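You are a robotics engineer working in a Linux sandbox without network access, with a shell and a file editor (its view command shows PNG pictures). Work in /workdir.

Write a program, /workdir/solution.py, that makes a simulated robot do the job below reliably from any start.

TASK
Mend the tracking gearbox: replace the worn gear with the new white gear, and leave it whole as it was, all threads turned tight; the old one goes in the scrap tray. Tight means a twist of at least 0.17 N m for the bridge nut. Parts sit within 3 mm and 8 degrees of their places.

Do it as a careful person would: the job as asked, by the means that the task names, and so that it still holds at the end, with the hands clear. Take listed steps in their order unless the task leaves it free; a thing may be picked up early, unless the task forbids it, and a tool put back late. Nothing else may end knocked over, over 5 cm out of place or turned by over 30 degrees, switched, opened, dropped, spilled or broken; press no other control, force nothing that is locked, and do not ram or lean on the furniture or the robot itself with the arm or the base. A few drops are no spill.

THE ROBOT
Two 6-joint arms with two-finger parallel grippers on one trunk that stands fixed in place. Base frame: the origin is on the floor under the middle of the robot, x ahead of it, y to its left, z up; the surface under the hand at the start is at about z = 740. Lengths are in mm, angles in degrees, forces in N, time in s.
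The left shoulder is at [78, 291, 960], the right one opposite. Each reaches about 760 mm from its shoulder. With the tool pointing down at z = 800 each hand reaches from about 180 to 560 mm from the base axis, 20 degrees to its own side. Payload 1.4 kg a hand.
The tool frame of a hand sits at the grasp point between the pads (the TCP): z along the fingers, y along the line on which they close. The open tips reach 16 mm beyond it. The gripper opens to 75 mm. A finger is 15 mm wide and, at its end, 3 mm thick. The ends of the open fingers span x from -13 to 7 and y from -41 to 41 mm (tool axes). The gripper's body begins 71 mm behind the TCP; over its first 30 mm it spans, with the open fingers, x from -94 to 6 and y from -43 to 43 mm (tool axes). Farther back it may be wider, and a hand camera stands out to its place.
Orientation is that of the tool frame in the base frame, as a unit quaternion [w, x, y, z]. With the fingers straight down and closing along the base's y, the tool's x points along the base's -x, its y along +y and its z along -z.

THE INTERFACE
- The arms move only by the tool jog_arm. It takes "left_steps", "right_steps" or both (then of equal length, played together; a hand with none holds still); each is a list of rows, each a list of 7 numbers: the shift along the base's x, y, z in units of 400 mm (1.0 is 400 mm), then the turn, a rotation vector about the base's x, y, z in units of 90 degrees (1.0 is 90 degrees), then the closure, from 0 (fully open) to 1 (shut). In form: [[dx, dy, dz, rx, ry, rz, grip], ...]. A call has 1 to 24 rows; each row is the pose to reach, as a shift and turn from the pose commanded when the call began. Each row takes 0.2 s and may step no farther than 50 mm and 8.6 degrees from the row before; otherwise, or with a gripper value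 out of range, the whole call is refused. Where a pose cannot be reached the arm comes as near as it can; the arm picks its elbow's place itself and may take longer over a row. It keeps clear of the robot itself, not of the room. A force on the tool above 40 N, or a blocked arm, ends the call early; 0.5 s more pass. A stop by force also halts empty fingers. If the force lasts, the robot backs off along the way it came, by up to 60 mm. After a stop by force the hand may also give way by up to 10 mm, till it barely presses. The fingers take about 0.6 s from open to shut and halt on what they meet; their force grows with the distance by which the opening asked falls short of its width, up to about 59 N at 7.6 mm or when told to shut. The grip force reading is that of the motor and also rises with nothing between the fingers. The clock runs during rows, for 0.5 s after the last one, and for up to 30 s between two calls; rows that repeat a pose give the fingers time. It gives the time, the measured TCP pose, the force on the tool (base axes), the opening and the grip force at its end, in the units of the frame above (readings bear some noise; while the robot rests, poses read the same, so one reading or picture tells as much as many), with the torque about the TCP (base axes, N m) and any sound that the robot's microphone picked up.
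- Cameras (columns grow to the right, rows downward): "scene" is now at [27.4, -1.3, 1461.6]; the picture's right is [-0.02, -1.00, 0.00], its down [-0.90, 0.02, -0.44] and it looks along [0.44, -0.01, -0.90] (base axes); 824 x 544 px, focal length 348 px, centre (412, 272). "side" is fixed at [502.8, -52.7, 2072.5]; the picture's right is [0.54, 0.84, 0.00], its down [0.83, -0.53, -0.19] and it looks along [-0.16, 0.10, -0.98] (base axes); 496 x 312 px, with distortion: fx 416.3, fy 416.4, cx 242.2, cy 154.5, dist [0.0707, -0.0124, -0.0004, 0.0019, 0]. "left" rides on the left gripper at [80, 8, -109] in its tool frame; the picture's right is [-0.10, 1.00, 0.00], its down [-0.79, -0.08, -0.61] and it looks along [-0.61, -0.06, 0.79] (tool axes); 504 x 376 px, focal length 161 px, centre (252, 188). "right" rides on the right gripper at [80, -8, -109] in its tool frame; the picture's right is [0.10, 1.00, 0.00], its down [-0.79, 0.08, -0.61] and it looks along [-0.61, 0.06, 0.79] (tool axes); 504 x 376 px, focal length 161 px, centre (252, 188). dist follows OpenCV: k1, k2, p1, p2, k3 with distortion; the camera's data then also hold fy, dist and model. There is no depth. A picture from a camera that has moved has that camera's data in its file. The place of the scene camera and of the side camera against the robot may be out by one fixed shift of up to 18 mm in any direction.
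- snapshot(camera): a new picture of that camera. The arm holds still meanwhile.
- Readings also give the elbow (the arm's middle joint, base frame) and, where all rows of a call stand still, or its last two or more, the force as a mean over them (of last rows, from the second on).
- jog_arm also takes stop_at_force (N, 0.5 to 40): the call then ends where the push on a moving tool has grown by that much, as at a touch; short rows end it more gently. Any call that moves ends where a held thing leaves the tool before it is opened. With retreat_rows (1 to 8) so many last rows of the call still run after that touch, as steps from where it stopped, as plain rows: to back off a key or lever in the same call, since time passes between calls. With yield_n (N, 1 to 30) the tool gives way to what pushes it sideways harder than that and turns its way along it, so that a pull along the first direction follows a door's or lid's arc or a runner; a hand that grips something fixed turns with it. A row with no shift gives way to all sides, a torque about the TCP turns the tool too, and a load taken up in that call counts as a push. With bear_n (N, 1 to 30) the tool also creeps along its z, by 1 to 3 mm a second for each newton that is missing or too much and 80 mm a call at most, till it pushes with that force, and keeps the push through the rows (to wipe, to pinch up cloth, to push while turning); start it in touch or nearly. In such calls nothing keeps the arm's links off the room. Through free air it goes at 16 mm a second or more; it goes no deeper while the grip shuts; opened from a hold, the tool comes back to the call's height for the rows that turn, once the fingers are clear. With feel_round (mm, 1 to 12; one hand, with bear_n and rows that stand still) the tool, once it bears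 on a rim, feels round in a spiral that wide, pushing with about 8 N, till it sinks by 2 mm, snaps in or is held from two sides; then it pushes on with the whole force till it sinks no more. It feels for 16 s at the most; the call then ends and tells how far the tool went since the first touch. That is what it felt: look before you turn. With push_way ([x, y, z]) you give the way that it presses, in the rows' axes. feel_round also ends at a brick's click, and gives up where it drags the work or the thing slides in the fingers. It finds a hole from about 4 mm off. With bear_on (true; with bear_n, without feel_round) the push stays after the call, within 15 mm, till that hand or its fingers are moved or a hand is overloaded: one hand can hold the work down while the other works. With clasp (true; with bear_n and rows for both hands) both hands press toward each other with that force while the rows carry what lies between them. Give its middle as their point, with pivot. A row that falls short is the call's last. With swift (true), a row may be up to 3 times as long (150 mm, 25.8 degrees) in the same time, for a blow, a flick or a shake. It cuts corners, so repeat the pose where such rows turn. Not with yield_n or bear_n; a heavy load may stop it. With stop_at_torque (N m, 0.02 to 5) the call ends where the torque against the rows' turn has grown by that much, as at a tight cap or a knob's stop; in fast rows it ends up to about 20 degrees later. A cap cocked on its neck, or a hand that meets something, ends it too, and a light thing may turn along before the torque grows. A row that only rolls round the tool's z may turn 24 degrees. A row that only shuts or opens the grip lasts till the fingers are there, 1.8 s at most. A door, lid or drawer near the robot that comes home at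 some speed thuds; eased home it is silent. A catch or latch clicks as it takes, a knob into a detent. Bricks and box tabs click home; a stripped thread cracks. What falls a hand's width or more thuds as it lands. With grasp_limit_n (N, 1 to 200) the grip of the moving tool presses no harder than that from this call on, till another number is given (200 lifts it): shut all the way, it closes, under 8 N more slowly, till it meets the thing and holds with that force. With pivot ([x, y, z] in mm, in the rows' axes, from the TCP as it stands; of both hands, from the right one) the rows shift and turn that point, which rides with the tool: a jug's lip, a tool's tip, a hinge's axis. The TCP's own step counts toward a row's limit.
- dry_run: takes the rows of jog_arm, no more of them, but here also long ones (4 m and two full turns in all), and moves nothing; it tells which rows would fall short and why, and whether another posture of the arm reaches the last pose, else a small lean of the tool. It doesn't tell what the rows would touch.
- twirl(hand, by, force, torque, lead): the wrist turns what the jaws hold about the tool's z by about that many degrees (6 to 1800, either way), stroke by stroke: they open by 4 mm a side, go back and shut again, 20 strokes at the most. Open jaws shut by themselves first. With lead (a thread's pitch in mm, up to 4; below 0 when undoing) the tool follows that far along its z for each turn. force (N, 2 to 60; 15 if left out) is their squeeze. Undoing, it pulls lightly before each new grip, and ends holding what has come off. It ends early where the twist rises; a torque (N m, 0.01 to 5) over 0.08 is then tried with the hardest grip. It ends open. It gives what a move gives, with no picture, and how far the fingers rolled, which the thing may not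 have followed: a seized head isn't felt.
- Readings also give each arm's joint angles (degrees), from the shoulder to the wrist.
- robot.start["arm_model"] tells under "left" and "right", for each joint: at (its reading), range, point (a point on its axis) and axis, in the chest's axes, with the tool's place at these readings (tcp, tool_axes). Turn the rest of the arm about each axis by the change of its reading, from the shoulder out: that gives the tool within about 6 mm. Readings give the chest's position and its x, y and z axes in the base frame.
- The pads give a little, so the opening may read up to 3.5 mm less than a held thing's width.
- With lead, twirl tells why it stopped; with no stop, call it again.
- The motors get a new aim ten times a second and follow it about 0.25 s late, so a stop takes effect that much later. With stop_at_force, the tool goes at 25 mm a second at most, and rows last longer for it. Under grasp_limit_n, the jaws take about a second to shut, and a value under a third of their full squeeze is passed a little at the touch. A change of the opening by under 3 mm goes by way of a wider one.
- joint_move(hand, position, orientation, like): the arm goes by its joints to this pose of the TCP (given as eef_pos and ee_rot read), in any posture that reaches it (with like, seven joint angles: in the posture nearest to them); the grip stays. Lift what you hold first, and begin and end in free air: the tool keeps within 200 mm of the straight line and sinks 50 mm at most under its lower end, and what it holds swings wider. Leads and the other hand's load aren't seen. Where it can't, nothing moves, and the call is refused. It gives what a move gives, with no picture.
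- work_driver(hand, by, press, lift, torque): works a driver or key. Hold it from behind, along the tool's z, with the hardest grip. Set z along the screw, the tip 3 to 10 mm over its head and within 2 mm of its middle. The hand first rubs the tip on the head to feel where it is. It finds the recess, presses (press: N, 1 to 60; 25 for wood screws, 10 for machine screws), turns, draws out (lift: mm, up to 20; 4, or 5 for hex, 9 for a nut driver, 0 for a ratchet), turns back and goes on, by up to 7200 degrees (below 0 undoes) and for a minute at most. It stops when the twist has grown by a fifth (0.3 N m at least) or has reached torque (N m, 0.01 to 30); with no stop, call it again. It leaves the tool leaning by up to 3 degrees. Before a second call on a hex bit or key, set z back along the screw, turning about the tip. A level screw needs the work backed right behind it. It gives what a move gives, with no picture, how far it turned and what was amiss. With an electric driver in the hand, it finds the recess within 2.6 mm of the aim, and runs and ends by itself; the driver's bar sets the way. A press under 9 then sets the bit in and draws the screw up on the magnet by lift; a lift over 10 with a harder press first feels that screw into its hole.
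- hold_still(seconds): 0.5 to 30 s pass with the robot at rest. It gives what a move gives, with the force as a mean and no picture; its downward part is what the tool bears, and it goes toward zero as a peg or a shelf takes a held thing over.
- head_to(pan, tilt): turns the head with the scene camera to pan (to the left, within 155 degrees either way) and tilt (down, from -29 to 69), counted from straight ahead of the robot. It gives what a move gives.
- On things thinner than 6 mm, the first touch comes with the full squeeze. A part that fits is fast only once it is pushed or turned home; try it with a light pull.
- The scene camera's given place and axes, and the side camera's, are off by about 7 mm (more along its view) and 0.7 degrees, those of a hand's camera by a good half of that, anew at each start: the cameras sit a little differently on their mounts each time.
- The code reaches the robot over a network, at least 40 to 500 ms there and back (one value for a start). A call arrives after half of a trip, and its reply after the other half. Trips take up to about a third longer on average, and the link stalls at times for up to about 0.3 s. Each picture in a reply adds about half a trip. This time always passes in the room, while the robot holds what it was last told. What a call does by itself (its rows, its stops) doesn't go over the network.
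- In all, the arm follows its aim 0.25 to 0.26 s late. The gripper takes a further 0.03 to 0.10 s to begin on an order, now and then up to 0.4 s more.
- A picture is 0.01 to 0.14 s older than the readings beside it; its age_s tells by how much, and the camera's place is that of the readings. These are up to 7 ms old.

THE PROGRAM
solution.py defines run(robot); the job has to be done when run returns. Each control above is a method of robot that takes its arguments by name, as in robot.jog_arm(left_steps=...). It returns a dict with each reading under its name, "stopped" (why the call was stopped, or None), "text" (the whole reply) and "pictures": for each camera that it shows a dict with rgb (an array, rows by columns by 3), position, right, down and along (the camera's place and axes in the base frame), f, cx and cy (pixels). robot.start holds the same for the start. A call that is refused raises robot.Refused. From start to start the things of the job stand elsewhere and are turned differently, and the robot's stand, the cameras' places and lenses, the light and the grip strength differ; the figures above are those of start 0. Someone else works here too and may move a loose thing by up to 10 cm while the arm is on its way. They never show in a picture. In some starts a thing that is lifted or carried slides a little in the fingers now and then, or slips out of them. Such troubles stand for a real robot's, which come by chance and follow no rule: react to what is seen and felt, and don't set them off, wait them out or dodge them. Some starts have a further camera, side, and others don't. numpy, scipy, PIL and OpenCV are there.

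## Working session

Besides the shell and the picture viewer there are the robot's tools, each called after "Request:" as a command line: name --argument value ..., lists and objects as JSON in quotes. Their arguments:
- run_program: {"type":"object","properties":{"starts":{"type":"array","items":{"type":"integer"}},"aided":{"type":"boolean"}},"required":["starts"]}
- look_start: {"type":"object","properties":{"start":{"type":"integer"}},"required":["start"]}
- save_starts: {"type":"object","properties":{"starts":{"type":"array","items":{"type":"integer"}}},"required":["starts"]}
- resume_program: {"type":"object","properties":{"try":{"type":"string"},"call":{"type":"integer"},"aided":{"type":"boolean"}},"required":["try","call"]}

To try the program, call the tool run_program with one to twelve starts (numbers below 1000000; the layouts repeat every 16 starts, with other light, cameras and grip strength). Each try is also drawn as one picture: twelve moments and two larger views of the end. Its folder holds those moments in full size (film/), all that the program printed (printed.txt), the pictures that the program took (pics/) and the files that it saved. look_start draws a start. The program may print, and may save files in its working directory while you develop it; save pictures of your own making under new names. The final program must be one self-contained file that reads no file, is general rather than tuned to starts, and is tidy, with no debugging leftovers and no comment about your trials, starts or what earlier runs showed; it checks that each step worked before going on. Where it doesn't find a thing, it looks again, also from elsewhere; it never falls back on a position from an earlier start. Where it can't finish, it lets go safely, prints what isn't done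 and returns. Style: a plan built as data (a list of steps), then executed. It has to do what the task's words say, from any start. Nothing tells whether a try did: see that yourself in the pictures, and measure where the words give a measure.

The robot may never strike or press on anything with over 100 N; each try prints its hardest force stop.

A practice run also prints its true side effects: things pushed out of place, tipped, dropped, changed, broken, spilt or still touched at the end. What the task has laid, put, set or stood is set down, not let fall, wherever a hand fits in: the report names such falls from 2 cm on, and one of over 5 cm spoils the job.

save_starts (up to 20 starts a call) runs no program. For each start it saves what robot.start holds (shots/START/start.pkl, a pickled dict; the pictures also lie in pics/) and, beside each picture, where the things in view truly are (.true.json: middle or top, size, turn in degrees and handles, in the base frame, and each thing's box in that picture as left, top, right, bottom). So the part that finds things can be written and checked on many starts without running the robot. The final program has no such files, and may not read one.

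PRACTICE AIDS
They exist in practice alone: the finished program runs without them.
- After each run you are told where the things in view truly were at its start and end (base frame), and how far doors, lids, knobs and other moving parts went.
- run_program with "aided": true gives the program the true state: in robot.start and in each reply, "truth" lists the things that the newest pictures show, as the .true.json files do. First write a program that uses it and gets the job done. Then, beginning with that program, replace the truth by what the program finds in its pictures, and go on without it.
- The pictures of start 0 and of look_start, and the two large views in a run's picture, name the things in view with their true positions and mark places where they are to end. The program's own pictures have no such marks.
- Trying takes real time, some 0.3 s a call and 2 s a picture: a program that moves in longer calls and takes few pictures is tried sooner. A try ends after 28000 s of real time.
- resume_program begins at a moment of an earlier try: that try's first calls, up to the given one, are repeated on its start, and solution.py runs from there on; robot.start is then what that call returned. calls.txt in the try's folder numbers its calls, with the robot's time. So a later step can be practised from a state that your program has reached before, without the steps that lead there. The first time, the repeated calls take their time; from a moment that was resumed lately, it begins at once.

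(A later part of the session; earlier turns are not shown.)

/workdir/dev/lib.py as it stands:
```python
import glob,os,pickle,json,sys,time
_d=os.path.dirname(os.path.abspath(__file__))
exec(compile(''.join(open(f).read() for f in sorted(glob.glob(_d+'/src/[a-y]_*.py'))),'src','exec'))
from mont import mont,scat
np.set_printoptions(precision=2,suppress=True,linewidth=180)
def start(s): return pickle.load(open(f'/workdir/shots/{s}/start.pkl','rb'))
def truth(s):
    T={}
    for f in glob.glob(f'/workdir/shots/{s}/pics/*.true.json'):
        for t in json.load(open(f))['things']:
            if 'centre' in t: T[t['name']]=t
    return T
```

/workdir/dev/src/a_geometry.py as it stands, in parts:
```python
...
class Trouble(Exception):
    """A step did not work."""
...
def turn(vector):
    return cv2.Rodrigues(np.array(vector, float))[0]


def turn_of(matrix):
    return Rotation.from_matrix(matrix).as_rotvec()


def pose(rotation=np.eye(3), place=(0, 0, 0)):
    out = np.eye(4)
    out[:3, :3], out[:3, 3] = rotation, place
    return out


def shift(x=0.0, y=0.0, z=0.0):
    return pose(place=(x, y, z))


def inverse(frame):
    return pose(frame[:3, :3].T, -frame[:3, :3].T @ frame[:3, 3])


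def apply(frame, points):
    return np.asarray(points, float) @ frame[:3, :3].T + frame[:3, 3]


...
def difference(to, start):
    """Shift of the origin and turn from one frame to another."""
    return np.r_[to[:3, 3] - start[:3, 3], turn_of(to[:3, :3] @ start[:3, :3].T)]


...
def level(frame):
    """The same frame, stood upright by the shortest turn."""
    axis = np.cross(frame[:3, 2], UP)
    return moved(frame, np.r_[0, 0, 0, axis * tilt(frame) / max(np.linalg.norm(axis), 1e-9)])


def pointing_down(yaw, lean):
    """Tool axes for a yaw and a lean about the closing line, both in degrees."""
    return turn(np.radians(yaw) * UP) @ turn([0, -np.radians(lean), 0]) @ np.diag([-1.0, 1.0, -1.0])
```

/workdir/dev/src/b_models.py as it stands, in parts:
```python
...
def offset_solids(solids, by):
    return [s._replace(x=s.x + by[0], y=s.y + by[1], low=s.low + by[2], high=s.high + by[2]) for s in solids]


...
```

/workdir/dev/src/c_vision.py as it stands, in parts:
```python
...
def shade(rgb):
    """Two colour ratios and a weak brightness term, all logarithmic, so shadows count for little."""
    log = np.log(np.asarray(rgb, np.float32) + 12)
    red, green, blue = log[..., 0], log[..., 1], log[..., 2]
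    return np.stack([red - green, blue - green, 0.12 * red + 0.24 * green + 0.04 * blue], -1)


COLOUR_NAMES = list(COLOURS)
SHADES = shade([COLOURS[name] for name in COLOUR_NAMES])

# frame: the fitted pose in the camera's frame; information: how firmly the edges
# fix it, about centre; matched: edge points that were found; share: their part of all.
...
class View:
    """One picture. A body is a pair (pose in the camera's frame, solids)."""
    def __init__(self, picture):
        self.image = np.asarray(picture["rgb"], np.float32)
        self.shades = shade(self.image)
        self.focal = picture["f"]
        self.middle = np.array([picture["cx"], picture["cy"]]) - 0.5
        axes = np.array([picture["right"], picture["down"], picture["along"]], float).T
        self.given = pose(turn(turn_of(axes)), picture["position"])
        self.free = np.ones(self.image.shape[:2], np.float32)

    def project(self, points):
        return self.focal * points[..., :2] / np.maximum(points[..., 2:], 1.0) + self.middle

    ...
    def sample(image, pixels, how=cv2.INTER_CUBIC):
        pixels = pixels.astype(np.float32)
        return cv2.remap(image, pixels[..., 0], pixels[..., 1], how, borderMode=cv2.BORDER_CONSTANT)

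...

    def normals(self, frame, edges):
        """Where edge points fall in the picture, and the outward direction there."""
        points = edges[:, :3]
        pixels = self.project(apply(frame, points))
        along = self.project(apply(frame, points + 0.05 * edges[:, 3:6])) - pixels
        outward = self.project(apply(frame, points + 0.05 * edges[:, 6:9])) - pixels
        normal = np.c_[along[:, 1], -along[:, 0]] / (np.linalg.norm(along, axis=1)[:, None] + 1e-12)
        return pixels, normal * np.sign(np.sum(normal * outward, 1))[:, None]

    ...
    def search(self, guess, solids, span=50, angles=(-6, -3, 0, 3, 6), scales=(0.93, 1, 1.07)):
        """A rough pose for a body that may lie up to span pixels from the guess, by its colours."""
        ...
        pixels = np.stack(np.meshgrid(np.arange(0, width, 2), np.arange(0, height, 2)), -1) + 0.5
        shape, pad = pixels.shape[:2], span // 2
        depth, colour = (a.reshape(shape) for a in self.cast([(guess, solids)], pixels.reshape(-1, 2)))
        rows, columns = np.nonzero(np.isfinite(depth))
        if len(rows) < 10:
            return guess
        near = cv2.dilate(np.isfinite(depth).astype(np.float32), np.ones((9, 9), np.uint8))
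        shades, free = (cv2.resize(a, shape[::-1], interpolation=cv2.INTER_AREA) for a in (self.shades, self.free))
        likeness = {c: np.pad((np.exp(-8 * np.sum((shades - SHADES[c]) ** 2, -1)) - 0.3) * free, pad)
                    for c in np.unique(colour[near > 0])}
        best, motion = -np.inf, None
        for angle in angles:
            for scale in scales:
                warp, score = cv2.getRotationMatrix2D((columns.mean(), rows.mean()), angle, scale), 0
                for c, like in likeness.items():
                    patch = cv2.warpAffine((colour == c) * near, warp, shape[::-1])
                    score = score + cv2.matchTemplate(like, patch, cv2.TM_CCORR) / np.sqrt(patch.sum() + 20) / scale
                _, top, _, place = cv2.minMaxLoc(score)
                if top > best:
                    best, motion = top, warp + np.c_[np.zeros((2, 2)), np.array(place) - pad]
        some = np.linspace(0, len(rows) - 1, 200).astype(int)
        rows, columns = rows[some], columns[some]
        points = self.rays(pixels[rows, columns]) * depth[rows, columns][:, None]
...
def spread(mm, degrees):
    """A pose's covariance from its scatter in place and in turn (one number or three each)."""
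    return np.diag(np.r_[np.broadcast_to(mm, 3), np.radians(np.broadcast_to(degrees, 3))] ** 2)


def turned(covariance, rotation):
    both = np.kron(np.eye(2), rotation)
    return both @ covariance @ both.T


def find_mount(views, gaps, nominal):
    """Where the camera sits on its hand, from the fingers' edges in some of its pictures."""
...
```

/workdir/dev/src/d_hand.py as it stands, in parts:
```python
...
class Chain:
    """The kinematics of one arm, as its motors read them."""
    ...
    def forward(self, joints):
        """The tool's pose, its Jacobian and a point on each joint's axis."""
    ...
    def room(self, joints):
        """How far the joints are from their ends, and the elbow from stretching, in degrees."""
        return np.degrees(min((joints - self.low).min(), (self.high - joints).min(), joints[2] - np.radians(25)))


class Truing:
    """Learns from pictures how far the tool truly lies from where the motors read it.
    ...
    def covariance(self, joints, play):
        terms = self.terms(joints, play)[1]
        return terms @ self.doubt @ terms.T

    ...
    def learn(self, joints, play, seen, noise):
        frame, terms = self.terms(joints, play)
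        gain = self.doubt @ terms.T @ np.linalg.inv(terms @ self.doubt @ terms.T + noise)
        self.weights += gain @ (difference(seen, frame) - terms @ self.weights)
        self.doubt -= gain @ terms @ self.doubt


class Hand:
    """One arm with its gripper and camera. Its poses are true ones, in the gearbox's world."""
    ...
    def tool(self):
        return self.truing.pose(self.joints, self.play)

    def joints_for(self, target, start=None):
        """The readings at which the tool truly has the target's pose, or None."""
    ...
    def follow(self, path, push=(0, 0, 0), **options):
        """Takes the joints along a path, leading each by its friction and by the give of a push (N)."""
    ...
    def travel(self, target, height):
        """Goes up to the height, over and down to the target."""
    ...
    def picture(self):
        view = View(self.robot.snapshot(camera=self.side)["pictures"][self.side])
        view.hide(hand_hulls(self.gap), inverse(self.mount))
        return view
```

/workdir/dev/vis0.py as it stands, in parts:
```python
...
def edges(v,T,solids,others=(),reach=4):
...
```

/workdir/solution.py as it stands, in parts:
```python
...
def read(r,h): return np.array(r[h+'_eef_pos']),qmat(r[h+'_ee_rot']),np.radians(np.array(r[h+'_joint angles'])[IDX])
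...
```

```bash
cd /workdir/dev/src; python3 - <<'EOF'
s=open('c_vision.py').read()
s=s.replace('''        self.shades = shade(self.image)
        self.focal''','''        self.shades = shade(self.image)
        woody = (np.abs(self.shades[..., 0] - 0.25) < 0.22) & (self.shades[..., 1] < -0.15)
        if woody.mean() > 0.05:
            self.shades += np.float32([0.19, -0.34, 1.92]) - np.median(self.shades[woody], 0)
        self.focal''')
s=s.replace('''    def normals(self''','''    def from_above(self, camera, centre, span, cell):
        """The shades on a level square round the centre, what of it is in view, and its points."""
        steps = np.arange(-span, span + cell / 2, cell)
        points = centre + np.stack(np.meshgrid(steps, steps, [0.0], indexing="ij"), -1)[:, :, 0]
        pixels = self.project(apply(inverse(camera), points))
        return self.sample(self.shades, pixels, cv2.INTER_LINEAR), self.sample(self.free, pixels, cv2.INTER_LINEAR), points

    def normals(self''')
s=s.replace('''# frame: the fitted''','''
def likeness(shades, colour):
    """From 0 to 1, how well each shade fits a named colour."""
    return np.exp(-8 * np.sum((shades - SHADES[COLOUR_NAMES.index(colour)]) ** 2, -1))


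# frame: the fitted''')
s=s.replace('''        likeness = {c: np.pad((np.exp(-8 * np.sum((shades - SHADES[c]) ** 2, -1)) - 0.3) * free, pad)
                    for c in np.unique(colour[near > 0])}''','''        maps = {c: np.pad((likeness(shades, COLOUR_NAMES[c]) - 0.3) * free, pad) for c in np.unique(colour[near > 0])}''').replace("in likeness.items()","in maps.items()")
s+='''def peaks(score, count, apart):
    """The cells of the highest peaks of a map, at least so many cells apart."""
    score, found = score.copy(), []
    for _ in range(count):
        _, top, _, (column, row) = cv2.minMaxLoc(score)
        found.append((top, (row, column)))
        cv2.circle(score, (column, row), int(apart), -1e9, -1)
    return found


def find_gearbox(view, solids, table):
    """The gearbox's pose from the scene camera, starting from its blue and orange gears; or None."""
    shades, free, points = view.from_above(view.given, np.array([420.0, 0, table + 60]), 420, 2)
    blue, orange = (cv2.blur(likeness(shades, colour) * free, (13, 13)) for colour in ("blue", "orange"))
    cool = ((shades[..., 1] > -0.12) & (shades[..., 0] < 0.12) & (shades[..., 2] < 2.0) & (free > 0.9))
    best = None
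    for _, cell in peaks(blue * cv2.dilate(orange, np.ones((45, 45), np.uint8)), 3, 30):
        offsets = points[..., :2] - points[cell][:2]
        distance = np.linalg.norm(offsets, axis=-1)
        cloud = offsets[cool & (distance < 135)]
        if len(cloud) < 100:
            continue
        along = np.linalg.eigh(np.cov(cloud.T))[1][:, 1]
        along *= -np.sign(np.sum((orange * (distance < 70))[..., None] * offsets, (0, 1)) @ along)
        guess = pose(turn(UP * np.arctan2(-along[0], along[1])), (*points[cell][:2], table + 9)) @ shift(y=-SHAFTS[1])
        guess = inverse(view.given) @ guess
        start = view.search(guess, solids, 30, (-12, -8, -4, 0, 4, 8, 12), (1,))
        fit = view.fit(guess, solids, [], guess[:3, 3], turned(spread(25, (0.7, 0.7, 15)), guess[:3, :3]),
                       (5, 4, 3, 2.5, 2), start)
        if fit.share > 0.55 and (best is None or fit.matched > best.matched):
            best = fit
    return best


'''
open('c_vision.py','w').write(s)
EOF
cat > e_job.py <<'EOF'
# ---------------------------------------------------------------- the job

Grip = namedtuple("Grip", "hand yaw lean")


def grip_pose(place, kind, yaw, lean):
    """The tool's pose for holding a part that stands at the place; yaw and lean in degrees."""
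    upright = level(place)
    rotation = place[:3, :3] @ upright[:3, :3].T @ pointing_down(yaw, lean)
    tips = apply(place, (0, 0, kind.tips + 6 * abs(np.sin(np.radians(lean)))))
    return pose(rotation, tips - rotation @ (1, 0, TIP))


class Job:
    """What is known of the things, and the skills that move them."""

    def __init__(self, robot):
        self.robot = robot
        self.hands = [Hand(robot, side) for side in ("left", "right")]
        self.table = 740.0
        self.gearbox = None
        self.places = {}      # poses of the things that no hand holds
        self.seated = {"left nut", "right nut", "plate", "orange gear", "blue gear", "worn gear"}
        self.held = None      # (name, its pose in the tool's frame)
        self.active = None    # the hand that is out over the board
        self.trued = set()

    # ---- what is where

    def seat(self, name):
        return self.gearbox @ shift(*KINDS[name].seat)

    def assembly(self, without=()):
        """The chassis with the parts that sit on it; only those that cannot shift lend their edges."""
        solids = CHASSIS + RESTS
        for name in sorted(self.seated - set(without)):
            part = offset_solids(KINDS[name].solids, KINDS[name].seat)
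            solids = solids + [s._replace(edges=None) if "gear" in name else s for s in part]
        return solids

    def loose(self, without=()):
        return [(place, KINDS[name].solids) for name, place in self.places.items()
                if name not in self.seated and name not in without]

    def obstacles(self, without=()):
        return [(self.gearbox, self.assembly(without))] + self.loose(without)

    @property
    def safe_height(self):
        return self.gearbox[2, 3] + STUD_TOP + 50

    # ---- looking

    def look(self, hand, without=()):
        """Takes a hand picture and trues the arm on the gearbox in it; gives the view."""
        view = hand.picture()
        self.true_up(hand, view, without)
        return view

    def true_up(self, hand, view, without=(), wide=False):
        camera = hand.tool @ hand.mount
        back = inverse(camera)
        others = [(back @ place, solids) for place, solids in self.loose() + [
            (self.places[name], KINDS[name].solids) for name in without if name in self.seated]]
        if self.held:
            others.append((inverse(hand.mount) @ self.held[1], KINDS[self.held[0]].solids))
        guess, solids, centre = back @ self.gearbox, self.assembly(without), inverse(hand.mount)[:3, 3]
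        doubt = turned(4 * hand.truing.covariance(hand.joints, hand.play) + spread(1.5, 0.5), back[:3, :3])
        start = view.search(guess, solids) if wide else None
        fit = view.fit(guess, solids, others, centre, doubt, (8, 6, 4, 3, 2.5) if wide else (5, 3, 2.5), start)
        if fit.matched < 60 or fit.share < 0.5:
            return False
        seen = self.gearbox @ inverse(fit.frame) @ inverse(hand.mount)
        noise = np.linalg.inv(fit.information / 1.2 ** 2 + np.linalg.inv(spread(100, 30)))
        hand.truing.learn(hand.joints, hand.play, seen, turned(noise, camera[:3, :3]) + spread(0.1, 0.05))
        return True

    def rest(self, hand):
        """Brings a hand back beside the board."""
        height = self.safe_height if self.gearbox is not None else hand.tool[2, 3]
        hand.travel(pose(pointing_down(0, 10), (240, 305 * hand.sign, self.table + 240)), height)
        if self.active is hand:
            self.active = None

    def survey(self):
        for hand in self.hands:
            self.rest(hand)
        view = View(self.robot.snapshot(camera="scene")["pictures"]["scene"])
        fit = find_gearbox(view, self.assembly(), self.table)
        if fit is None:
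            raise Trouble("the gearbox was not found")
        self.gearbox = level(view.given @ fit.frame)
        for name in self.seated:
            self.places[name] = self.seat(name)

    def call_up(self, hand):
        """Makes this the working hand; the first time, it learns its camera and its arm."""
        if self.active not in (None, hand):
            self.rest(self.active)
        self.active = hand
        if hand.side in self.trued:
            return
        views = []
        for along, ahead, yaw, lean in ((50, -10, -10, 12), (40, -30, -55, 25), (80, -20, 25, 20)):
            place = apply(self.gearbox, (ahead, along * hand.sign, 150))
            shoulder = hand.chain.points[0]
            while True:
                target = pose(pointing_down(yaw * hand.sign, lean), place)
                joints = hand.joints_for(target)
                if joints is not None and hand.chain.room(joints) > 8:
                    break
                place[:2] += 0.04 * (shoulder[:2] - place[:2])
            hand.travel(target, place[2])
            view = hand.picture()
            if not views:
                hand.mount = find_mount([view], [hand.gap], hand.mount)[0]
            views.append(view)
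            print(self.true_up(hand, view, wide=True), difference(hand.tool, hand.chain.forward(hand.joints)[0]))
        self.trued.add(hand.side)

    def settle(self, hand, target, within=0.8, tries=4):
        """Nudges the tool till it is near enough to the target, sideways."""
        for _ in range(tries):
            miss = difference(target, hand.tool)
            if np.linalg.norm(miss[:2]) < within and abs(miss[2]) < 1.5 * within:
                break
            hand.follow([hand.joints_for(target, hand.joints)])
        return difference(target, hand.tool)


EOF
cat > z_dev.py <<'EOF'
# ---------------------------------------------------------------- dev harness
import pickle, time, os
np.set_printoptions(precision=2, suppress=True, linewidth=170)
DEV = {"calls": 0, "log": [], "fits": [], "t0": time.time()}
class Spy:
    def __init__(s, robot): s._r = robot; s.start = robot.start; s.Refused = robot.Refused
    def __getattr__(s, name):
        f = getattr(s._r, name)
        def call(**kw):
            r = f(**kw); DEV["calls"] += 1; DEV["log"].append((DEV["calls"], name, kw, r))
            if "time" in r: DEV["time"] = r["time"]
            if r.get("stopped"): print("   STOPPED", r["stopped"])
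            for k in r:
                if "sound" in k or "heard" in k or "reach" in k: print("   NOTE", k, r[k])
            if name == "snapshot": DEV["pic"] = DEV["calls"]; DEV["truth"] = r.get("truth")
            return r
        return call
_fit = View.fit
def _spy_fit(s, guess, solids, others, centre, doubt, *a, **k):
    f = _fit(s, guess, solids, others, centre, doubt, *a, **k)
    DEV["fits"].append(dict(pic=DEV.get("pic"), guess=guess, solids=[tuple(x) for x in solids], others=[(T, [tuple(x) for x in S]) for T, S in others], frame=f.frame, centre=centre, doubt=doubt, matched=f.matched, share=f.share, free=np.packbits(s.free > .5)))
    return f
View.fit = _spy_fit
def mark(job, label):
    st = {k: v for k, v in job.__dict__.items() if k not in ("robot", "hands", "active")}
    st["active"] = job.active.side if job.active else None
    hs = [dict({k: v for k, v in h.__dict__.items() if k not in ("robot", "chain", "truing")}, _chain=h.chain.__dict__, _truing={k: v for k, v in h.truing.__dict__.items() if k != "chain"}) for h in job.hands]
    pickle.dump((st, hs, DEV["calls"]), open("state_%d.pkl" % DEV["calls"], "wb"))
    print("MARK %s: call %d, sim %.0f s, real %.0f s" % (label, DEV["calls"], DEV.get("time", 0), time.time() - DEV["t0"]))
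def restore(robot, path):
    st, hs, DEV["calls"] = pickle.load(open(path, "rb"))
    job = Job.__new__(Job); job.__dict__.update(st); job.robot = robot; job.hands = []
    for d in hs:
        h = Hand.__new__(Hand); h.chain = Chain.__new__(Chain); h.chain.__dict__.update(d.pop("_chain")); h.truing = Truing.__new__(Truing); h.truing.__dict__.update(d.pop("_truing")); h.truing.chain = h.chain
        h.__dict__.update(d); h.robot = robot; job.hands.append(h)
    job.active = {h.side: h for h in job.hands}.get(st["active"])
    return job
def tell(*names):
    for t in DEV.get("truth") or []:
        if t["name"] in names and "centre" in t: print("   truth", t["name"], t["centre"], t.get("yaw"), t.get("tilt"))
def dump(): pickle.dump(dict(log=DEV["log"], fits=DEV["fits"]), open("log.pkl", "wb"))
def deg(v): return np.r_[v[:3], np.degrees(v[3:])]
EOF
cd ..; cat > build.sh <<'EOF'
#!/bin/bash
# build.sh experiment.py -> dev solution ; build.sh (no args) -> final
cd /workdir/dev
if [ -n "$1" ]; then cat src/[a-y]_*.py src/z_dev.py "$1" > ../solution.py; else cat src/[a-y]_*.py > ../solution.py; fi
python3 -m py_compile ../solution.py; rm -rf ../__pycache__
EOF
chmod +x build.sh
cat > t11.py <<'EOF'
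from lib import *
class R: pass
for s in range(16):
    st=start(s);T=truth(s);r=R();r.start=st;j=Job(r);v=View(st['pictures']['scene']);t=time.time()
    f=find_gearbox(v,j.assembly(),740)
    if f is None: print(s,None);continue
    G=v.given@f.frame;print(s,G[:3,3]-np.array(T['gearbox chassis']['centre'])+[0,0,45],np.degrees(turn_of(G[:3,:3])),f.matched,'%.2f %.1fs'%(f.share,time.time()-t))
EOF
python3 t11.py
```

```text
0 [  1.9  -10.41   4.75] [-0.29  0.38 -0.21] 458 0.83 2.0s
1 [-15.73  14.3   23.99] [0.35 0.42 0.22] 252 0.59 1.9s
2 [-6.2  -0.66 20.59] [ 0.08 -0.02 -0.1 ] 293 0.60 1.9s
3 None
4 None
5 [ 1.66 -4.15 14.9 ] [ 0.26  0.39 -0.32] 405 0.74 2.1s
6 [4.34 3.34 7.89] [-0.09  0.14  0.36] 343 0.82 2.1s
7 [ 0.42  0.77 -0.24] [ 0.22  0.32 -0.53] 235 0.60 1.9s
8 [13.98 -8.58 21.25] [ 0.06 -0.16  0.05] 424 0.81 2.0s
9 [ 0.34 -2.9  20.06] [-0.01  0.3   0.12] 236 0.57 1.9s
10 [-9.39  9.2  24.09] [-0.13 -0.04  0.75] 287 0.59 2.2s
11 [ -8.98 -14.58  11.41] [-0.37 -0.11  0.43] 278 0.57 1.9s
12 [  8.76 -13.89   9.83] [ 0.15  0.32 -0.48] 446 0.81 2.4s
13 [ 6.25 -3.    8.04] [-0.3   0.16  0.56] 288 0.69 2.7s
14 [ 3.09 -9.48 -9.5 ] [0.19 0.52 0.59] 302 0.72 3.3s
15 [-0.08  4.27  6.93] [ 0.14  0.29 -0.27] 260 0.62 2.1s
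```

```bash
cd /workdir && ls -la . dev dev/src runs && cat dev/build.sh && wc -l dev/src/*
```

```text
.:
total 40
drwxr-xr-x  7 agent agent 4096 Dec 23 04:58 .
drwxr-xr-x 22 root  root  4096 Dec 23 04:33 ..
drwxr-xr-x  3 agent agent 4096 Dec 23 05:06 dev
drwxr-xr-x  2 agent agent 4096 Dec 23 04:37 pics
drwxr-xr-x  7 agent agent 4096 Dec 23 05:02 runs
drwxr-xr-x 18 agent agent 4096 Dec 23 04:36 shots
-rw-r--r--  1 agent agent 4848 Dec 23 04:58 solution.py
drwxr-xr-x  3 agent agent 4096 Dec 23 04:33 start0

dev:
total 21580
drwxr-xr-x 3 agent agent     4096 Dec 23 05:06 .
drwxr-xr-x 7 agent agent     4096 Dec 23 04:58 ..
-rw-r--r-- 1 agent agent     1682 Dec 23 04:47 ba.py
-rw-r--r-- 1 agent agent     3065 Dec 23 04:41 base0.py
-rwxr-xr-x 1 agent agent      280 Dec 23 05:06 build.sh
-rw-r--r-- 1 agent agent     3733 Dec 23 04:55 fing.py
-rw-r--r-- 1 agent agent 10850784 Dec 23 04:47 fit003.pkl
-rw-r--r-- 1 agent agent 10850784 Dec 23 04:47 fit003b.pkl
-rw-r--r-- 1 agent agent   280647 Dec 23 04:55 fit004.pkl
-rw-r--r-- 1 agent agent     2656 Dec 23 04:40 kin0.py
-rw-r--r-- 1 agent agent      540 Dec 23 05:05 lib.py
-rw-r--r-- 1 agent agent     1431 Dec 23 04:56 mont.py
-rw-r--r-- 1 agent agent     6559 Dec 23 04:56 qe.pkl
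drwxr-xr-x 2 agent agent     4096 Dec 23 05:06 src
-rw-r--r-- 1 agent agent     1481 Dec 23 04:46 t1.py
-rw-r--r-- 1 agent agent      567 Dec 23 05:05 t10.py
-rw-r--r-- 1 agent agent      397 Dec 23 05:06 t11.py
-rw-r--r-- 1 agent agent      849 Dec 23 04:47 t2.py
-rw-r--r-- 1 agent agent     1239 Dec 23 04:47 t3.py
-rw-r--r-- 1 agent agent     1072 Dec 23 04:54 t4.py
-rw-r--r-- 1 agent agent     1163 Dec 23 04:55 t5.py
-rw-r--r-- 1 agent agent     1487 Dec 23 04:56 t6.py
-rw-r--r-- 1 agent agent     2685 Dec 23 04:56 t7.py
-rw-r--r-- 1 agent agent      872 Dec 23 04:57 t8.py
-rw-r--r-- 1 agent agent      344 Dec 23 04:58 t9.py
-rw-r--r-- 1 agent agent     8554 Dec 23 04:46 vis0.py

dev/src:
total 64
drwxr-xr-x 2 agent agent  4096 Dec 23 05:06 .
drwxr-xr-x 3 agent agent  4096 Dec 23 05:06 ..
-rw-r--r-- 1 agent agent  2444 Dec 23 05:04 a_geometry.py
-rw-r--r-- 1 agent agent  8738 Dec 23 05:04 b_models.py
-rw-r--r-- 1 agent agent 14096 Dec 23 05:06 c_vision.py
-rw-r--r-- 1 agent agent 11918 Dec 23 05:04 d_hand.py
-rw-r--r-- 1 agent agent  5797 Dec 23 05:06 e_job.py
-rw-r--r-- 1 agent agent  2756 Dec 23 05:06 z_dev.py

runs:
total 28
drwxr-xr-x 7 agent agent 4096 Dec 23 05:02 .
drwxr-xr-x 7 agent agent 4096 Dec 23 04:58 ..
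drwxr-xr-x 4 agent agent 4096 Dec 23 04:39 002_start0
drwxr-xr-x 4 agent agent 4096 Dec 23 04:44 003_start0
drwxr-xr-x 4 agent agent 4096 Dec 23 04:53 004_start0
drwxr-xr-x 4 agent agent 4096 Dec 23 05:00 005_start0
drwxr-xr-x 3 agent agent 4096 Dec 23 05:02 006_start13
#!/bin/bash
# build.sh experiment.py -> dev solution ; build.sh (no args) -> final
cd /workdir/dev
if [ -n "$1" ]; then cat src/[a-y]_*.py src/z_dev.py "$1" > ../solution.py; else cat src/[a-y]_*.py > ../solution.py; fi
python3 -m py_compile ../solution.py; rm -rf ../__pycache__
   93 dev/src/a_geometry.py
  185 dev/src/b_models.py
  255 dev/src/c_vision.py
  238 dev/src/d_hand.py
  130 dev/src/e_job.py
   42 dev/src/z_dev.py
  943 total
```

```bash
cd /workdir/dev/src && cat a_geometry.py b_models.py
```

```text
"""Replace the worn gear of the tracking gearbox.

Everything is measured against the gearbox itself: a model of it is fitted to
the hand cameras' pictures, which tells where the fingers truly are. Lengths
are in mm; angles are in radians unless a name or a comment says degrees.
"""
from collections import namedtuple

import cv2
import numpy as np
from scipy.optimize import least_squares
from scipy.spatial.transform import Rotation

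UP = np.array([0.0, 0.0, 1.0])


class Trouble(Exception):
    """A step did not work."""


# ---------------------------------------------------------------- geometry

def turn(vector):
    return cv2.Rodrigues(np.array(vector, float))[0]


def turn_of(matrix):
    return Rotation.from_matrix(matrix).as_rotvec()


def pose(rotation=np.eye(3), place=(0, 0, 0)):
    out = np.eye(4)
    out[:3, :3], out[:3, 3] = rotation, place
    return out


def shift(x=0.0, y=0.0, z=0.0):
    return pose(place=(x, y, z))


def inverse(frame):
    return pose(frame[:3, :3].T, -frame[:3, :3].T @ frame[:3, 3])


def apply(frame, points):
    return np.asarray(points, float) @ frame[:3, :3].T + frame[:3, 3]


def twist(step, about=np.zeros(3)):
    """The motion that shifts a point by step[:3] and turns round it by step[3:]."""
    rotation = turn(step[3:])
    return pose(rotation, about - rotation @ about + step[:3])


def difference(to, start):
    """Shift of the origin and turn from one frame to another."""
    return np.r_[to[:3, 3] - start[:3, 3], turn_of(to[:3, :3] @ start[:3, :3].T)]


def moved(frame, step):
    return twist(step, frame[:3, 3]) @ frame


def skew(v):
    return np.array([[0, -v[2], v[1]], [v[2], 0, -v[0]], [-v[1], v[0], 0]])


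def carry(lever):
    """Maps a small shift and turn at one point to those at that point plus lever."""
    out = np.eye(6)
    out[:3, 3:] = -skew(lever)
    return out


def heading(frame):
    return np.arctan2(frame[1, 1], frame[0, 1]) - np.pi / 2


def tilt(frame):
    return np.arccos(np.clip(frame[2, 2], -1, 1))


def level(frame):
    """The same frame, stood upright by the shortest turn."""
    axis = np.cross(frame[:3, 2], UP)
    return moved(frame, np.r_[0, 0, 0, axis * tilt(frame) / max(np.linalg.norm(axis), 1e-9)])


def pointing_down(yaw, lean):
    """Tool axes for a yaw and a lean about the closing line, both in degrees."""
    return turn(np.radians(yaw) * UP) @ turn([0, -np.radians(lean), 0]) @ np.diag([-1.0, 1.0, -1.0])


# ---------------------------------------------------------------- shapes of the things

COLOURS = {
    "wood": (165, 135, 92), "dark": (58, 62, 70), "steel": (135, 135, 125), "hole": (45, 45, 42),
    "brass": (150, 110, 22), "orange": (190, 75, 25), "blue": (45, 70, 175), "worn": (140, 105, 65),
    "white": (195, 195, 185), "red": (140, 25, 25),
}

# An upright box (half sizes a, b) or cylinder (radius a). "edges" tells which
# of its edges are worth measuring: its "outline", the rim of its "top", or None.
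Solid = namedtuple("Solid", "round colour x y low high a b edges")


def box(colour, x, y, low, high, a, b, edges="outline"):
    return Solid(False, colour, x, y, low, high, a, b, edges)


def cylinder(colour, x, y, low, high, radius, edges="outline"):
    return Solid(True, colour, x, y, low, high, radius, radius, edges)


def gear_shape(colour, hub, rim=28.4):
    return [cylinder(colour, 0, 0, 0, 7.5, rim), cylinder(colour, 0, 0, 7.5, 18, hub, None),
            cylinder("hole", 0, 0, 18, 18.02, 3.0, "top")]


# The gearbox's frame lies on the board under its middle, y towards the motor.
POSTS = (105.0, -105.0)
SHAFTS = (24.0, -13.5, -51.0)
STUD_TOP, SHAFT_TOP = 90.0, 76.0
CHASSIS = (
    [box("dark", 0, 0, 24, 30.6, 44.4, 119.3), cylinder("brass", 0, 61.5, 33, 41, 9, None)]
    + [cylinder("steel", 0, y, 30.6, 71, 6.8) for y in POSTS]
    + [cylinder("steel", 0, y, 71, STUD_TOP, 3) for y in POSTS]
    + [cylinder("steel", 0, y, 30.6, SHAFT_TOP, 2.5) for y in SHAFTS]
    + [cylinder("hole", x, y, 0, 24, 9, None) for x in (-35, 35) for y in (-108, 108)]
)
RESTS = [box("wood", 110, y, 0, 10, 22, 4, None) for y in (-50, 50)]
BOARD_X, BOARD_Y = (-130.0, 190.0), (-330.0, 330.0)
NUT = [cylinder("brass", 0, 0, 4.3, 14.8, 12.35), cylinder("brass", 0, 0, 0, 4.3, 7, None),
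       cylinder("hole", 0, 0, 14.8, 14.82, 3.6, "top")]
PLATE = ([box("steel", 0, 0, 0, 6, 12.1, 118.1)]
         + [cylinder("hole", 0, y, 6, 6.02, 3.6, "top") for y in SHAFTS])
TRAY = ([box("red", 0, 0, 0, 4, 52, 52, None)]
        + [box("red", s * 53.5, 0, 0, 25, 1.5, 55) for s in (-1, 1)]
        + [box("red", 0, s * 53.5, 0, 25, 55, 1.5) for s in (-1, 1)])

# seat: the part's foot in the gearbox's frame; pin: top of what it slides onto;
# width: across the grip; tips: height of the fingertips over its foot when held.
Kind = namedtuple("Kind", "solids seat pin width tips")
KINDS = {
    "left nut": Kind(NUT, (0, POSTS[0], 77), STUD_TOP, 25, 4.5),
    "right nut": Kind(NUT, (0, POSTS[1], 77), STUD_TOP, 25, 4.5),
    "plate": Kind(PLATE, (0, 0, 71), STUD_TOP, 24, 0.5),
    "orange gear": Kind(gear_shape("orange", 7), (0, SHAFTS[2], 51), SHAFT_TOP, 14, 9.5),
    "blue gear": Kind(gear_shape("blue", 9), (0, SHAFTS[1], 42), SHAFT_TOP, 18, 9.5),
    "worn gear": Kind(gear_shape("worn", 9, 27), (0, SHAFTS[0], 33), SHAFT_TOP, 18, 9.5),
    "white gear": Kind(gear_shape("white", 9), (0, SHAFTS[0], 33), SHAFT_TOP, 18, 9.5),
    "tray": Kind(TRAY, None, None, None, None),
}


def offset_solids(solids, by):
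    return [s._replace(x=s.x + by[0], y=s.y + by[1], low=s.low + by[2], high=s.high + by[2]) for s in solids]


def ray_depth(solid, origin, rays):
    """How far along each ray the solid is met (infinite where it is missed)."""
    x, y = origin[0] - solid.x, origin[1] - solid.y
    with np.errstate(divide="ignore", invalid="ignore"):
        spans = [((solid.low - origin[2]) / rays[:, 2], (solid.high - origin[2]) / rays[:, 2])]
        if solid.round:
            a, b = rays[:, 0] ** 2 + rays[:, 1] ** 2, x * rays[:, 0] + y * rays[:, 1]
            root = np.sqrt(b * b - a * (x * x + y * y - solid.a ** 2))
            spans.append(((-b - root) / a, (-b + root) / a))
        else:
            spans.append(((-solid.a - x) / rays[:, 0], (solid.a - x) / rays[:, 0]))
            spans.append(((-solid.b - y) / rays[:, 1], (solid.b - y) / rays[:, 1]))
        enter = np.max([np.minimum(*span) for span in spans], 0)
        leave = np.min([np.maximum(*span) for span in spans], 0)
        return np.where((enter < leave) & (enter > 0), enter, np.inf)


def clearance(points, bodies):
    """The least distance from any of the points to any solid of the bodies."""
    least = np.inf
    for frame, solids in bodies:
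        local = apply(inverse(frame), points)
        for s in solids:
            x, y = np.abs(local[:, 0] - s.x), np.abs(local[:, 1] - s.y)
            z = np.maximum(s.low - local[:, 2], local[:, 2] - s.high)
            gaps = np.c_[np.hypot(x, y) - s.a, z] if s.round else np.c_[x - s.a, y - s.b, z]
            least = min(least, (np.linalg.norm(np.maximum(gaps, 0), axis=1) + np.minimum(gaps.max(1), 0)).min())
    return least


def segment(start, end, outward, count):
    """Points on a straight edge, each with the edge's direction and its outward side."""
    start, end = np.array(start, float), np.array(end, float)
    along = (end - start) / np.linalg.norm(end - start)
    points = start + (end - start) * ((np.arange(count) + 0.5) / count)[:, None]
    return np.hstack([points, np.tile(np.r_[along, outward], (count, 1))])


def outline(solid, eye, spacing=2.5):
    """Edge points of a solid as seen from the eye, in the form that segment gives."""
    middle = np.array([solid.x, solid.y, (solid.low + solid.high) / 2])
    half = np.array([solid.a, solid.b, (solid.high - solid.low) / 2])
    eye = eye - middle
    rows = []

    def straight(centre, reach, outward):
        count = max(1, int(2 * np.linalg.norm(reach) / spacing))
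        rows.append(segment(middle + centre - reach, middle + centre + reach, outward, count))

    if not solid.round:
        axes = np.eye(3)
        for i, j, k in ((0, 1, 2), (0, 2, 1), (1, 2, 0)):
            for si, sj in ((-1, -1), (-1, 1), (1, -1), (1, 1)):
                if (si * eye[i] > half[i]) != (sj * eye[j] > half[j]):
                    outward = si * axes[i] + sj * axes[j]
                    straight(outward * half, axes[k] * half[k], outward)
        return np.vstack(rows)
    angles = np.linspace(0, 2 * np.pi, max(16, int(9 * solid.a / spacing)), endpoint=False)
    radial = np.c_[np.cos(angles), np.sin(angles), 0 * angles]
    around = np.cross(UP, radial)
    if solid.edges == "top":
        return np.hstack([middle + radial * solid.a + half[2] * UP, around, radial])
    for end in (-1, 1):
        shown = (radial @ eye > solid.a) != (end * eye[2] > half[2])
        rows.append(np.hstack([middle + radial * solid.a + end * half[2] * UP, around, radial + end * UP])[shown])
    distance = np.hypot(eye[0], eye[1])
    if distance > 1.2 * solid.a:
        for side in (-1, 1):
            angle = np.arctan2(eye[1], eye[0]) + side * np.arccos(solid.a / distance)
            outward = np.array([np.cos(angle), np.sin(angle), 0])
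            straight(outward * solid.a, half[2] * UP, outward)
    return np.vstack(rows)


# ---------------------------------------------------------------- shape of the hand (tool frame)

TIP = 15.0


def finger_back(z):
    return -8.5 - 0.87 * np.maximum(12.5 - z, 0)


def finger_thickness(z):
    return 2.8 + 0.18 * (14 - z) + 0.24 * np.maximum(-13.5 - z, 0)


def finger_edges(gap):
    """The edges of the two fingers that the hand's own camera sees."""
    g = gap / 2
    one = np.vstack([
        segment((6, g + 2.7, 13), (6, g + 7.3, -12.5), (0, 1, 0), 14),
        segment((6, g + 8.2, -14.5), (6, g + 21.5, -46.5), (0, 1, 0), 20),
        segment((6, g + 0.3, 14.25), (6, g + 2.5, 14.25), (0, 0, 1), 3),
        segment((4, g - 0.2, 14), (-7, g - 0.2, 14), (0, -1, 0), 5),
        segment((-10.5, g + 0.2, 10.4), (-22, g + 0.35, -2.7), (0, -1, 0), 9)])
    return np.vstack([one, one * np.tile([1, -1, 1], 3)])


def hand_hulls(gap):
    """Corner points of convex pieces that together cover the hand as its camera sees it."""
    hulls = [[(x, y, z) for x in (7, -60) for y in (-75, 75) for z in (-58, -105)]]
    for side in (-1, 1):
        for heights in ((14.3, -13.5), (-13.5, -72)):
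            hulls.append([(x, side * (gap / 2 + y), z) for z in heights
                          for x in (6, finger_back(z)) for y in (0, finger_thickness(z))])
    return hulls


def hand_points(gap):
    """Points on the fingers, the gripper's body and the camera, to test for clearance."""
    points = [(x, side * (gap / 2 + y), z) for z in np.arange(TIP, -60, -5) for side in (-1, 1)
              for x in np.linspace(finger_back(z), 7, int(-finger_back(z) / 6) + 2)
              for y in (0, finger_thickness(z))]
    points += [(x, y, -60) for x in np.linspace(-94, 6, 11) for y in np.linspace(-60, 60, 13)]
    points += [(80 + x, y, -109 + z) for x in (-18, 0, 18) for y in (-24, -12, 0, 12, 24) for z in (-18, 0, 18)]
    return np.array(points)
```

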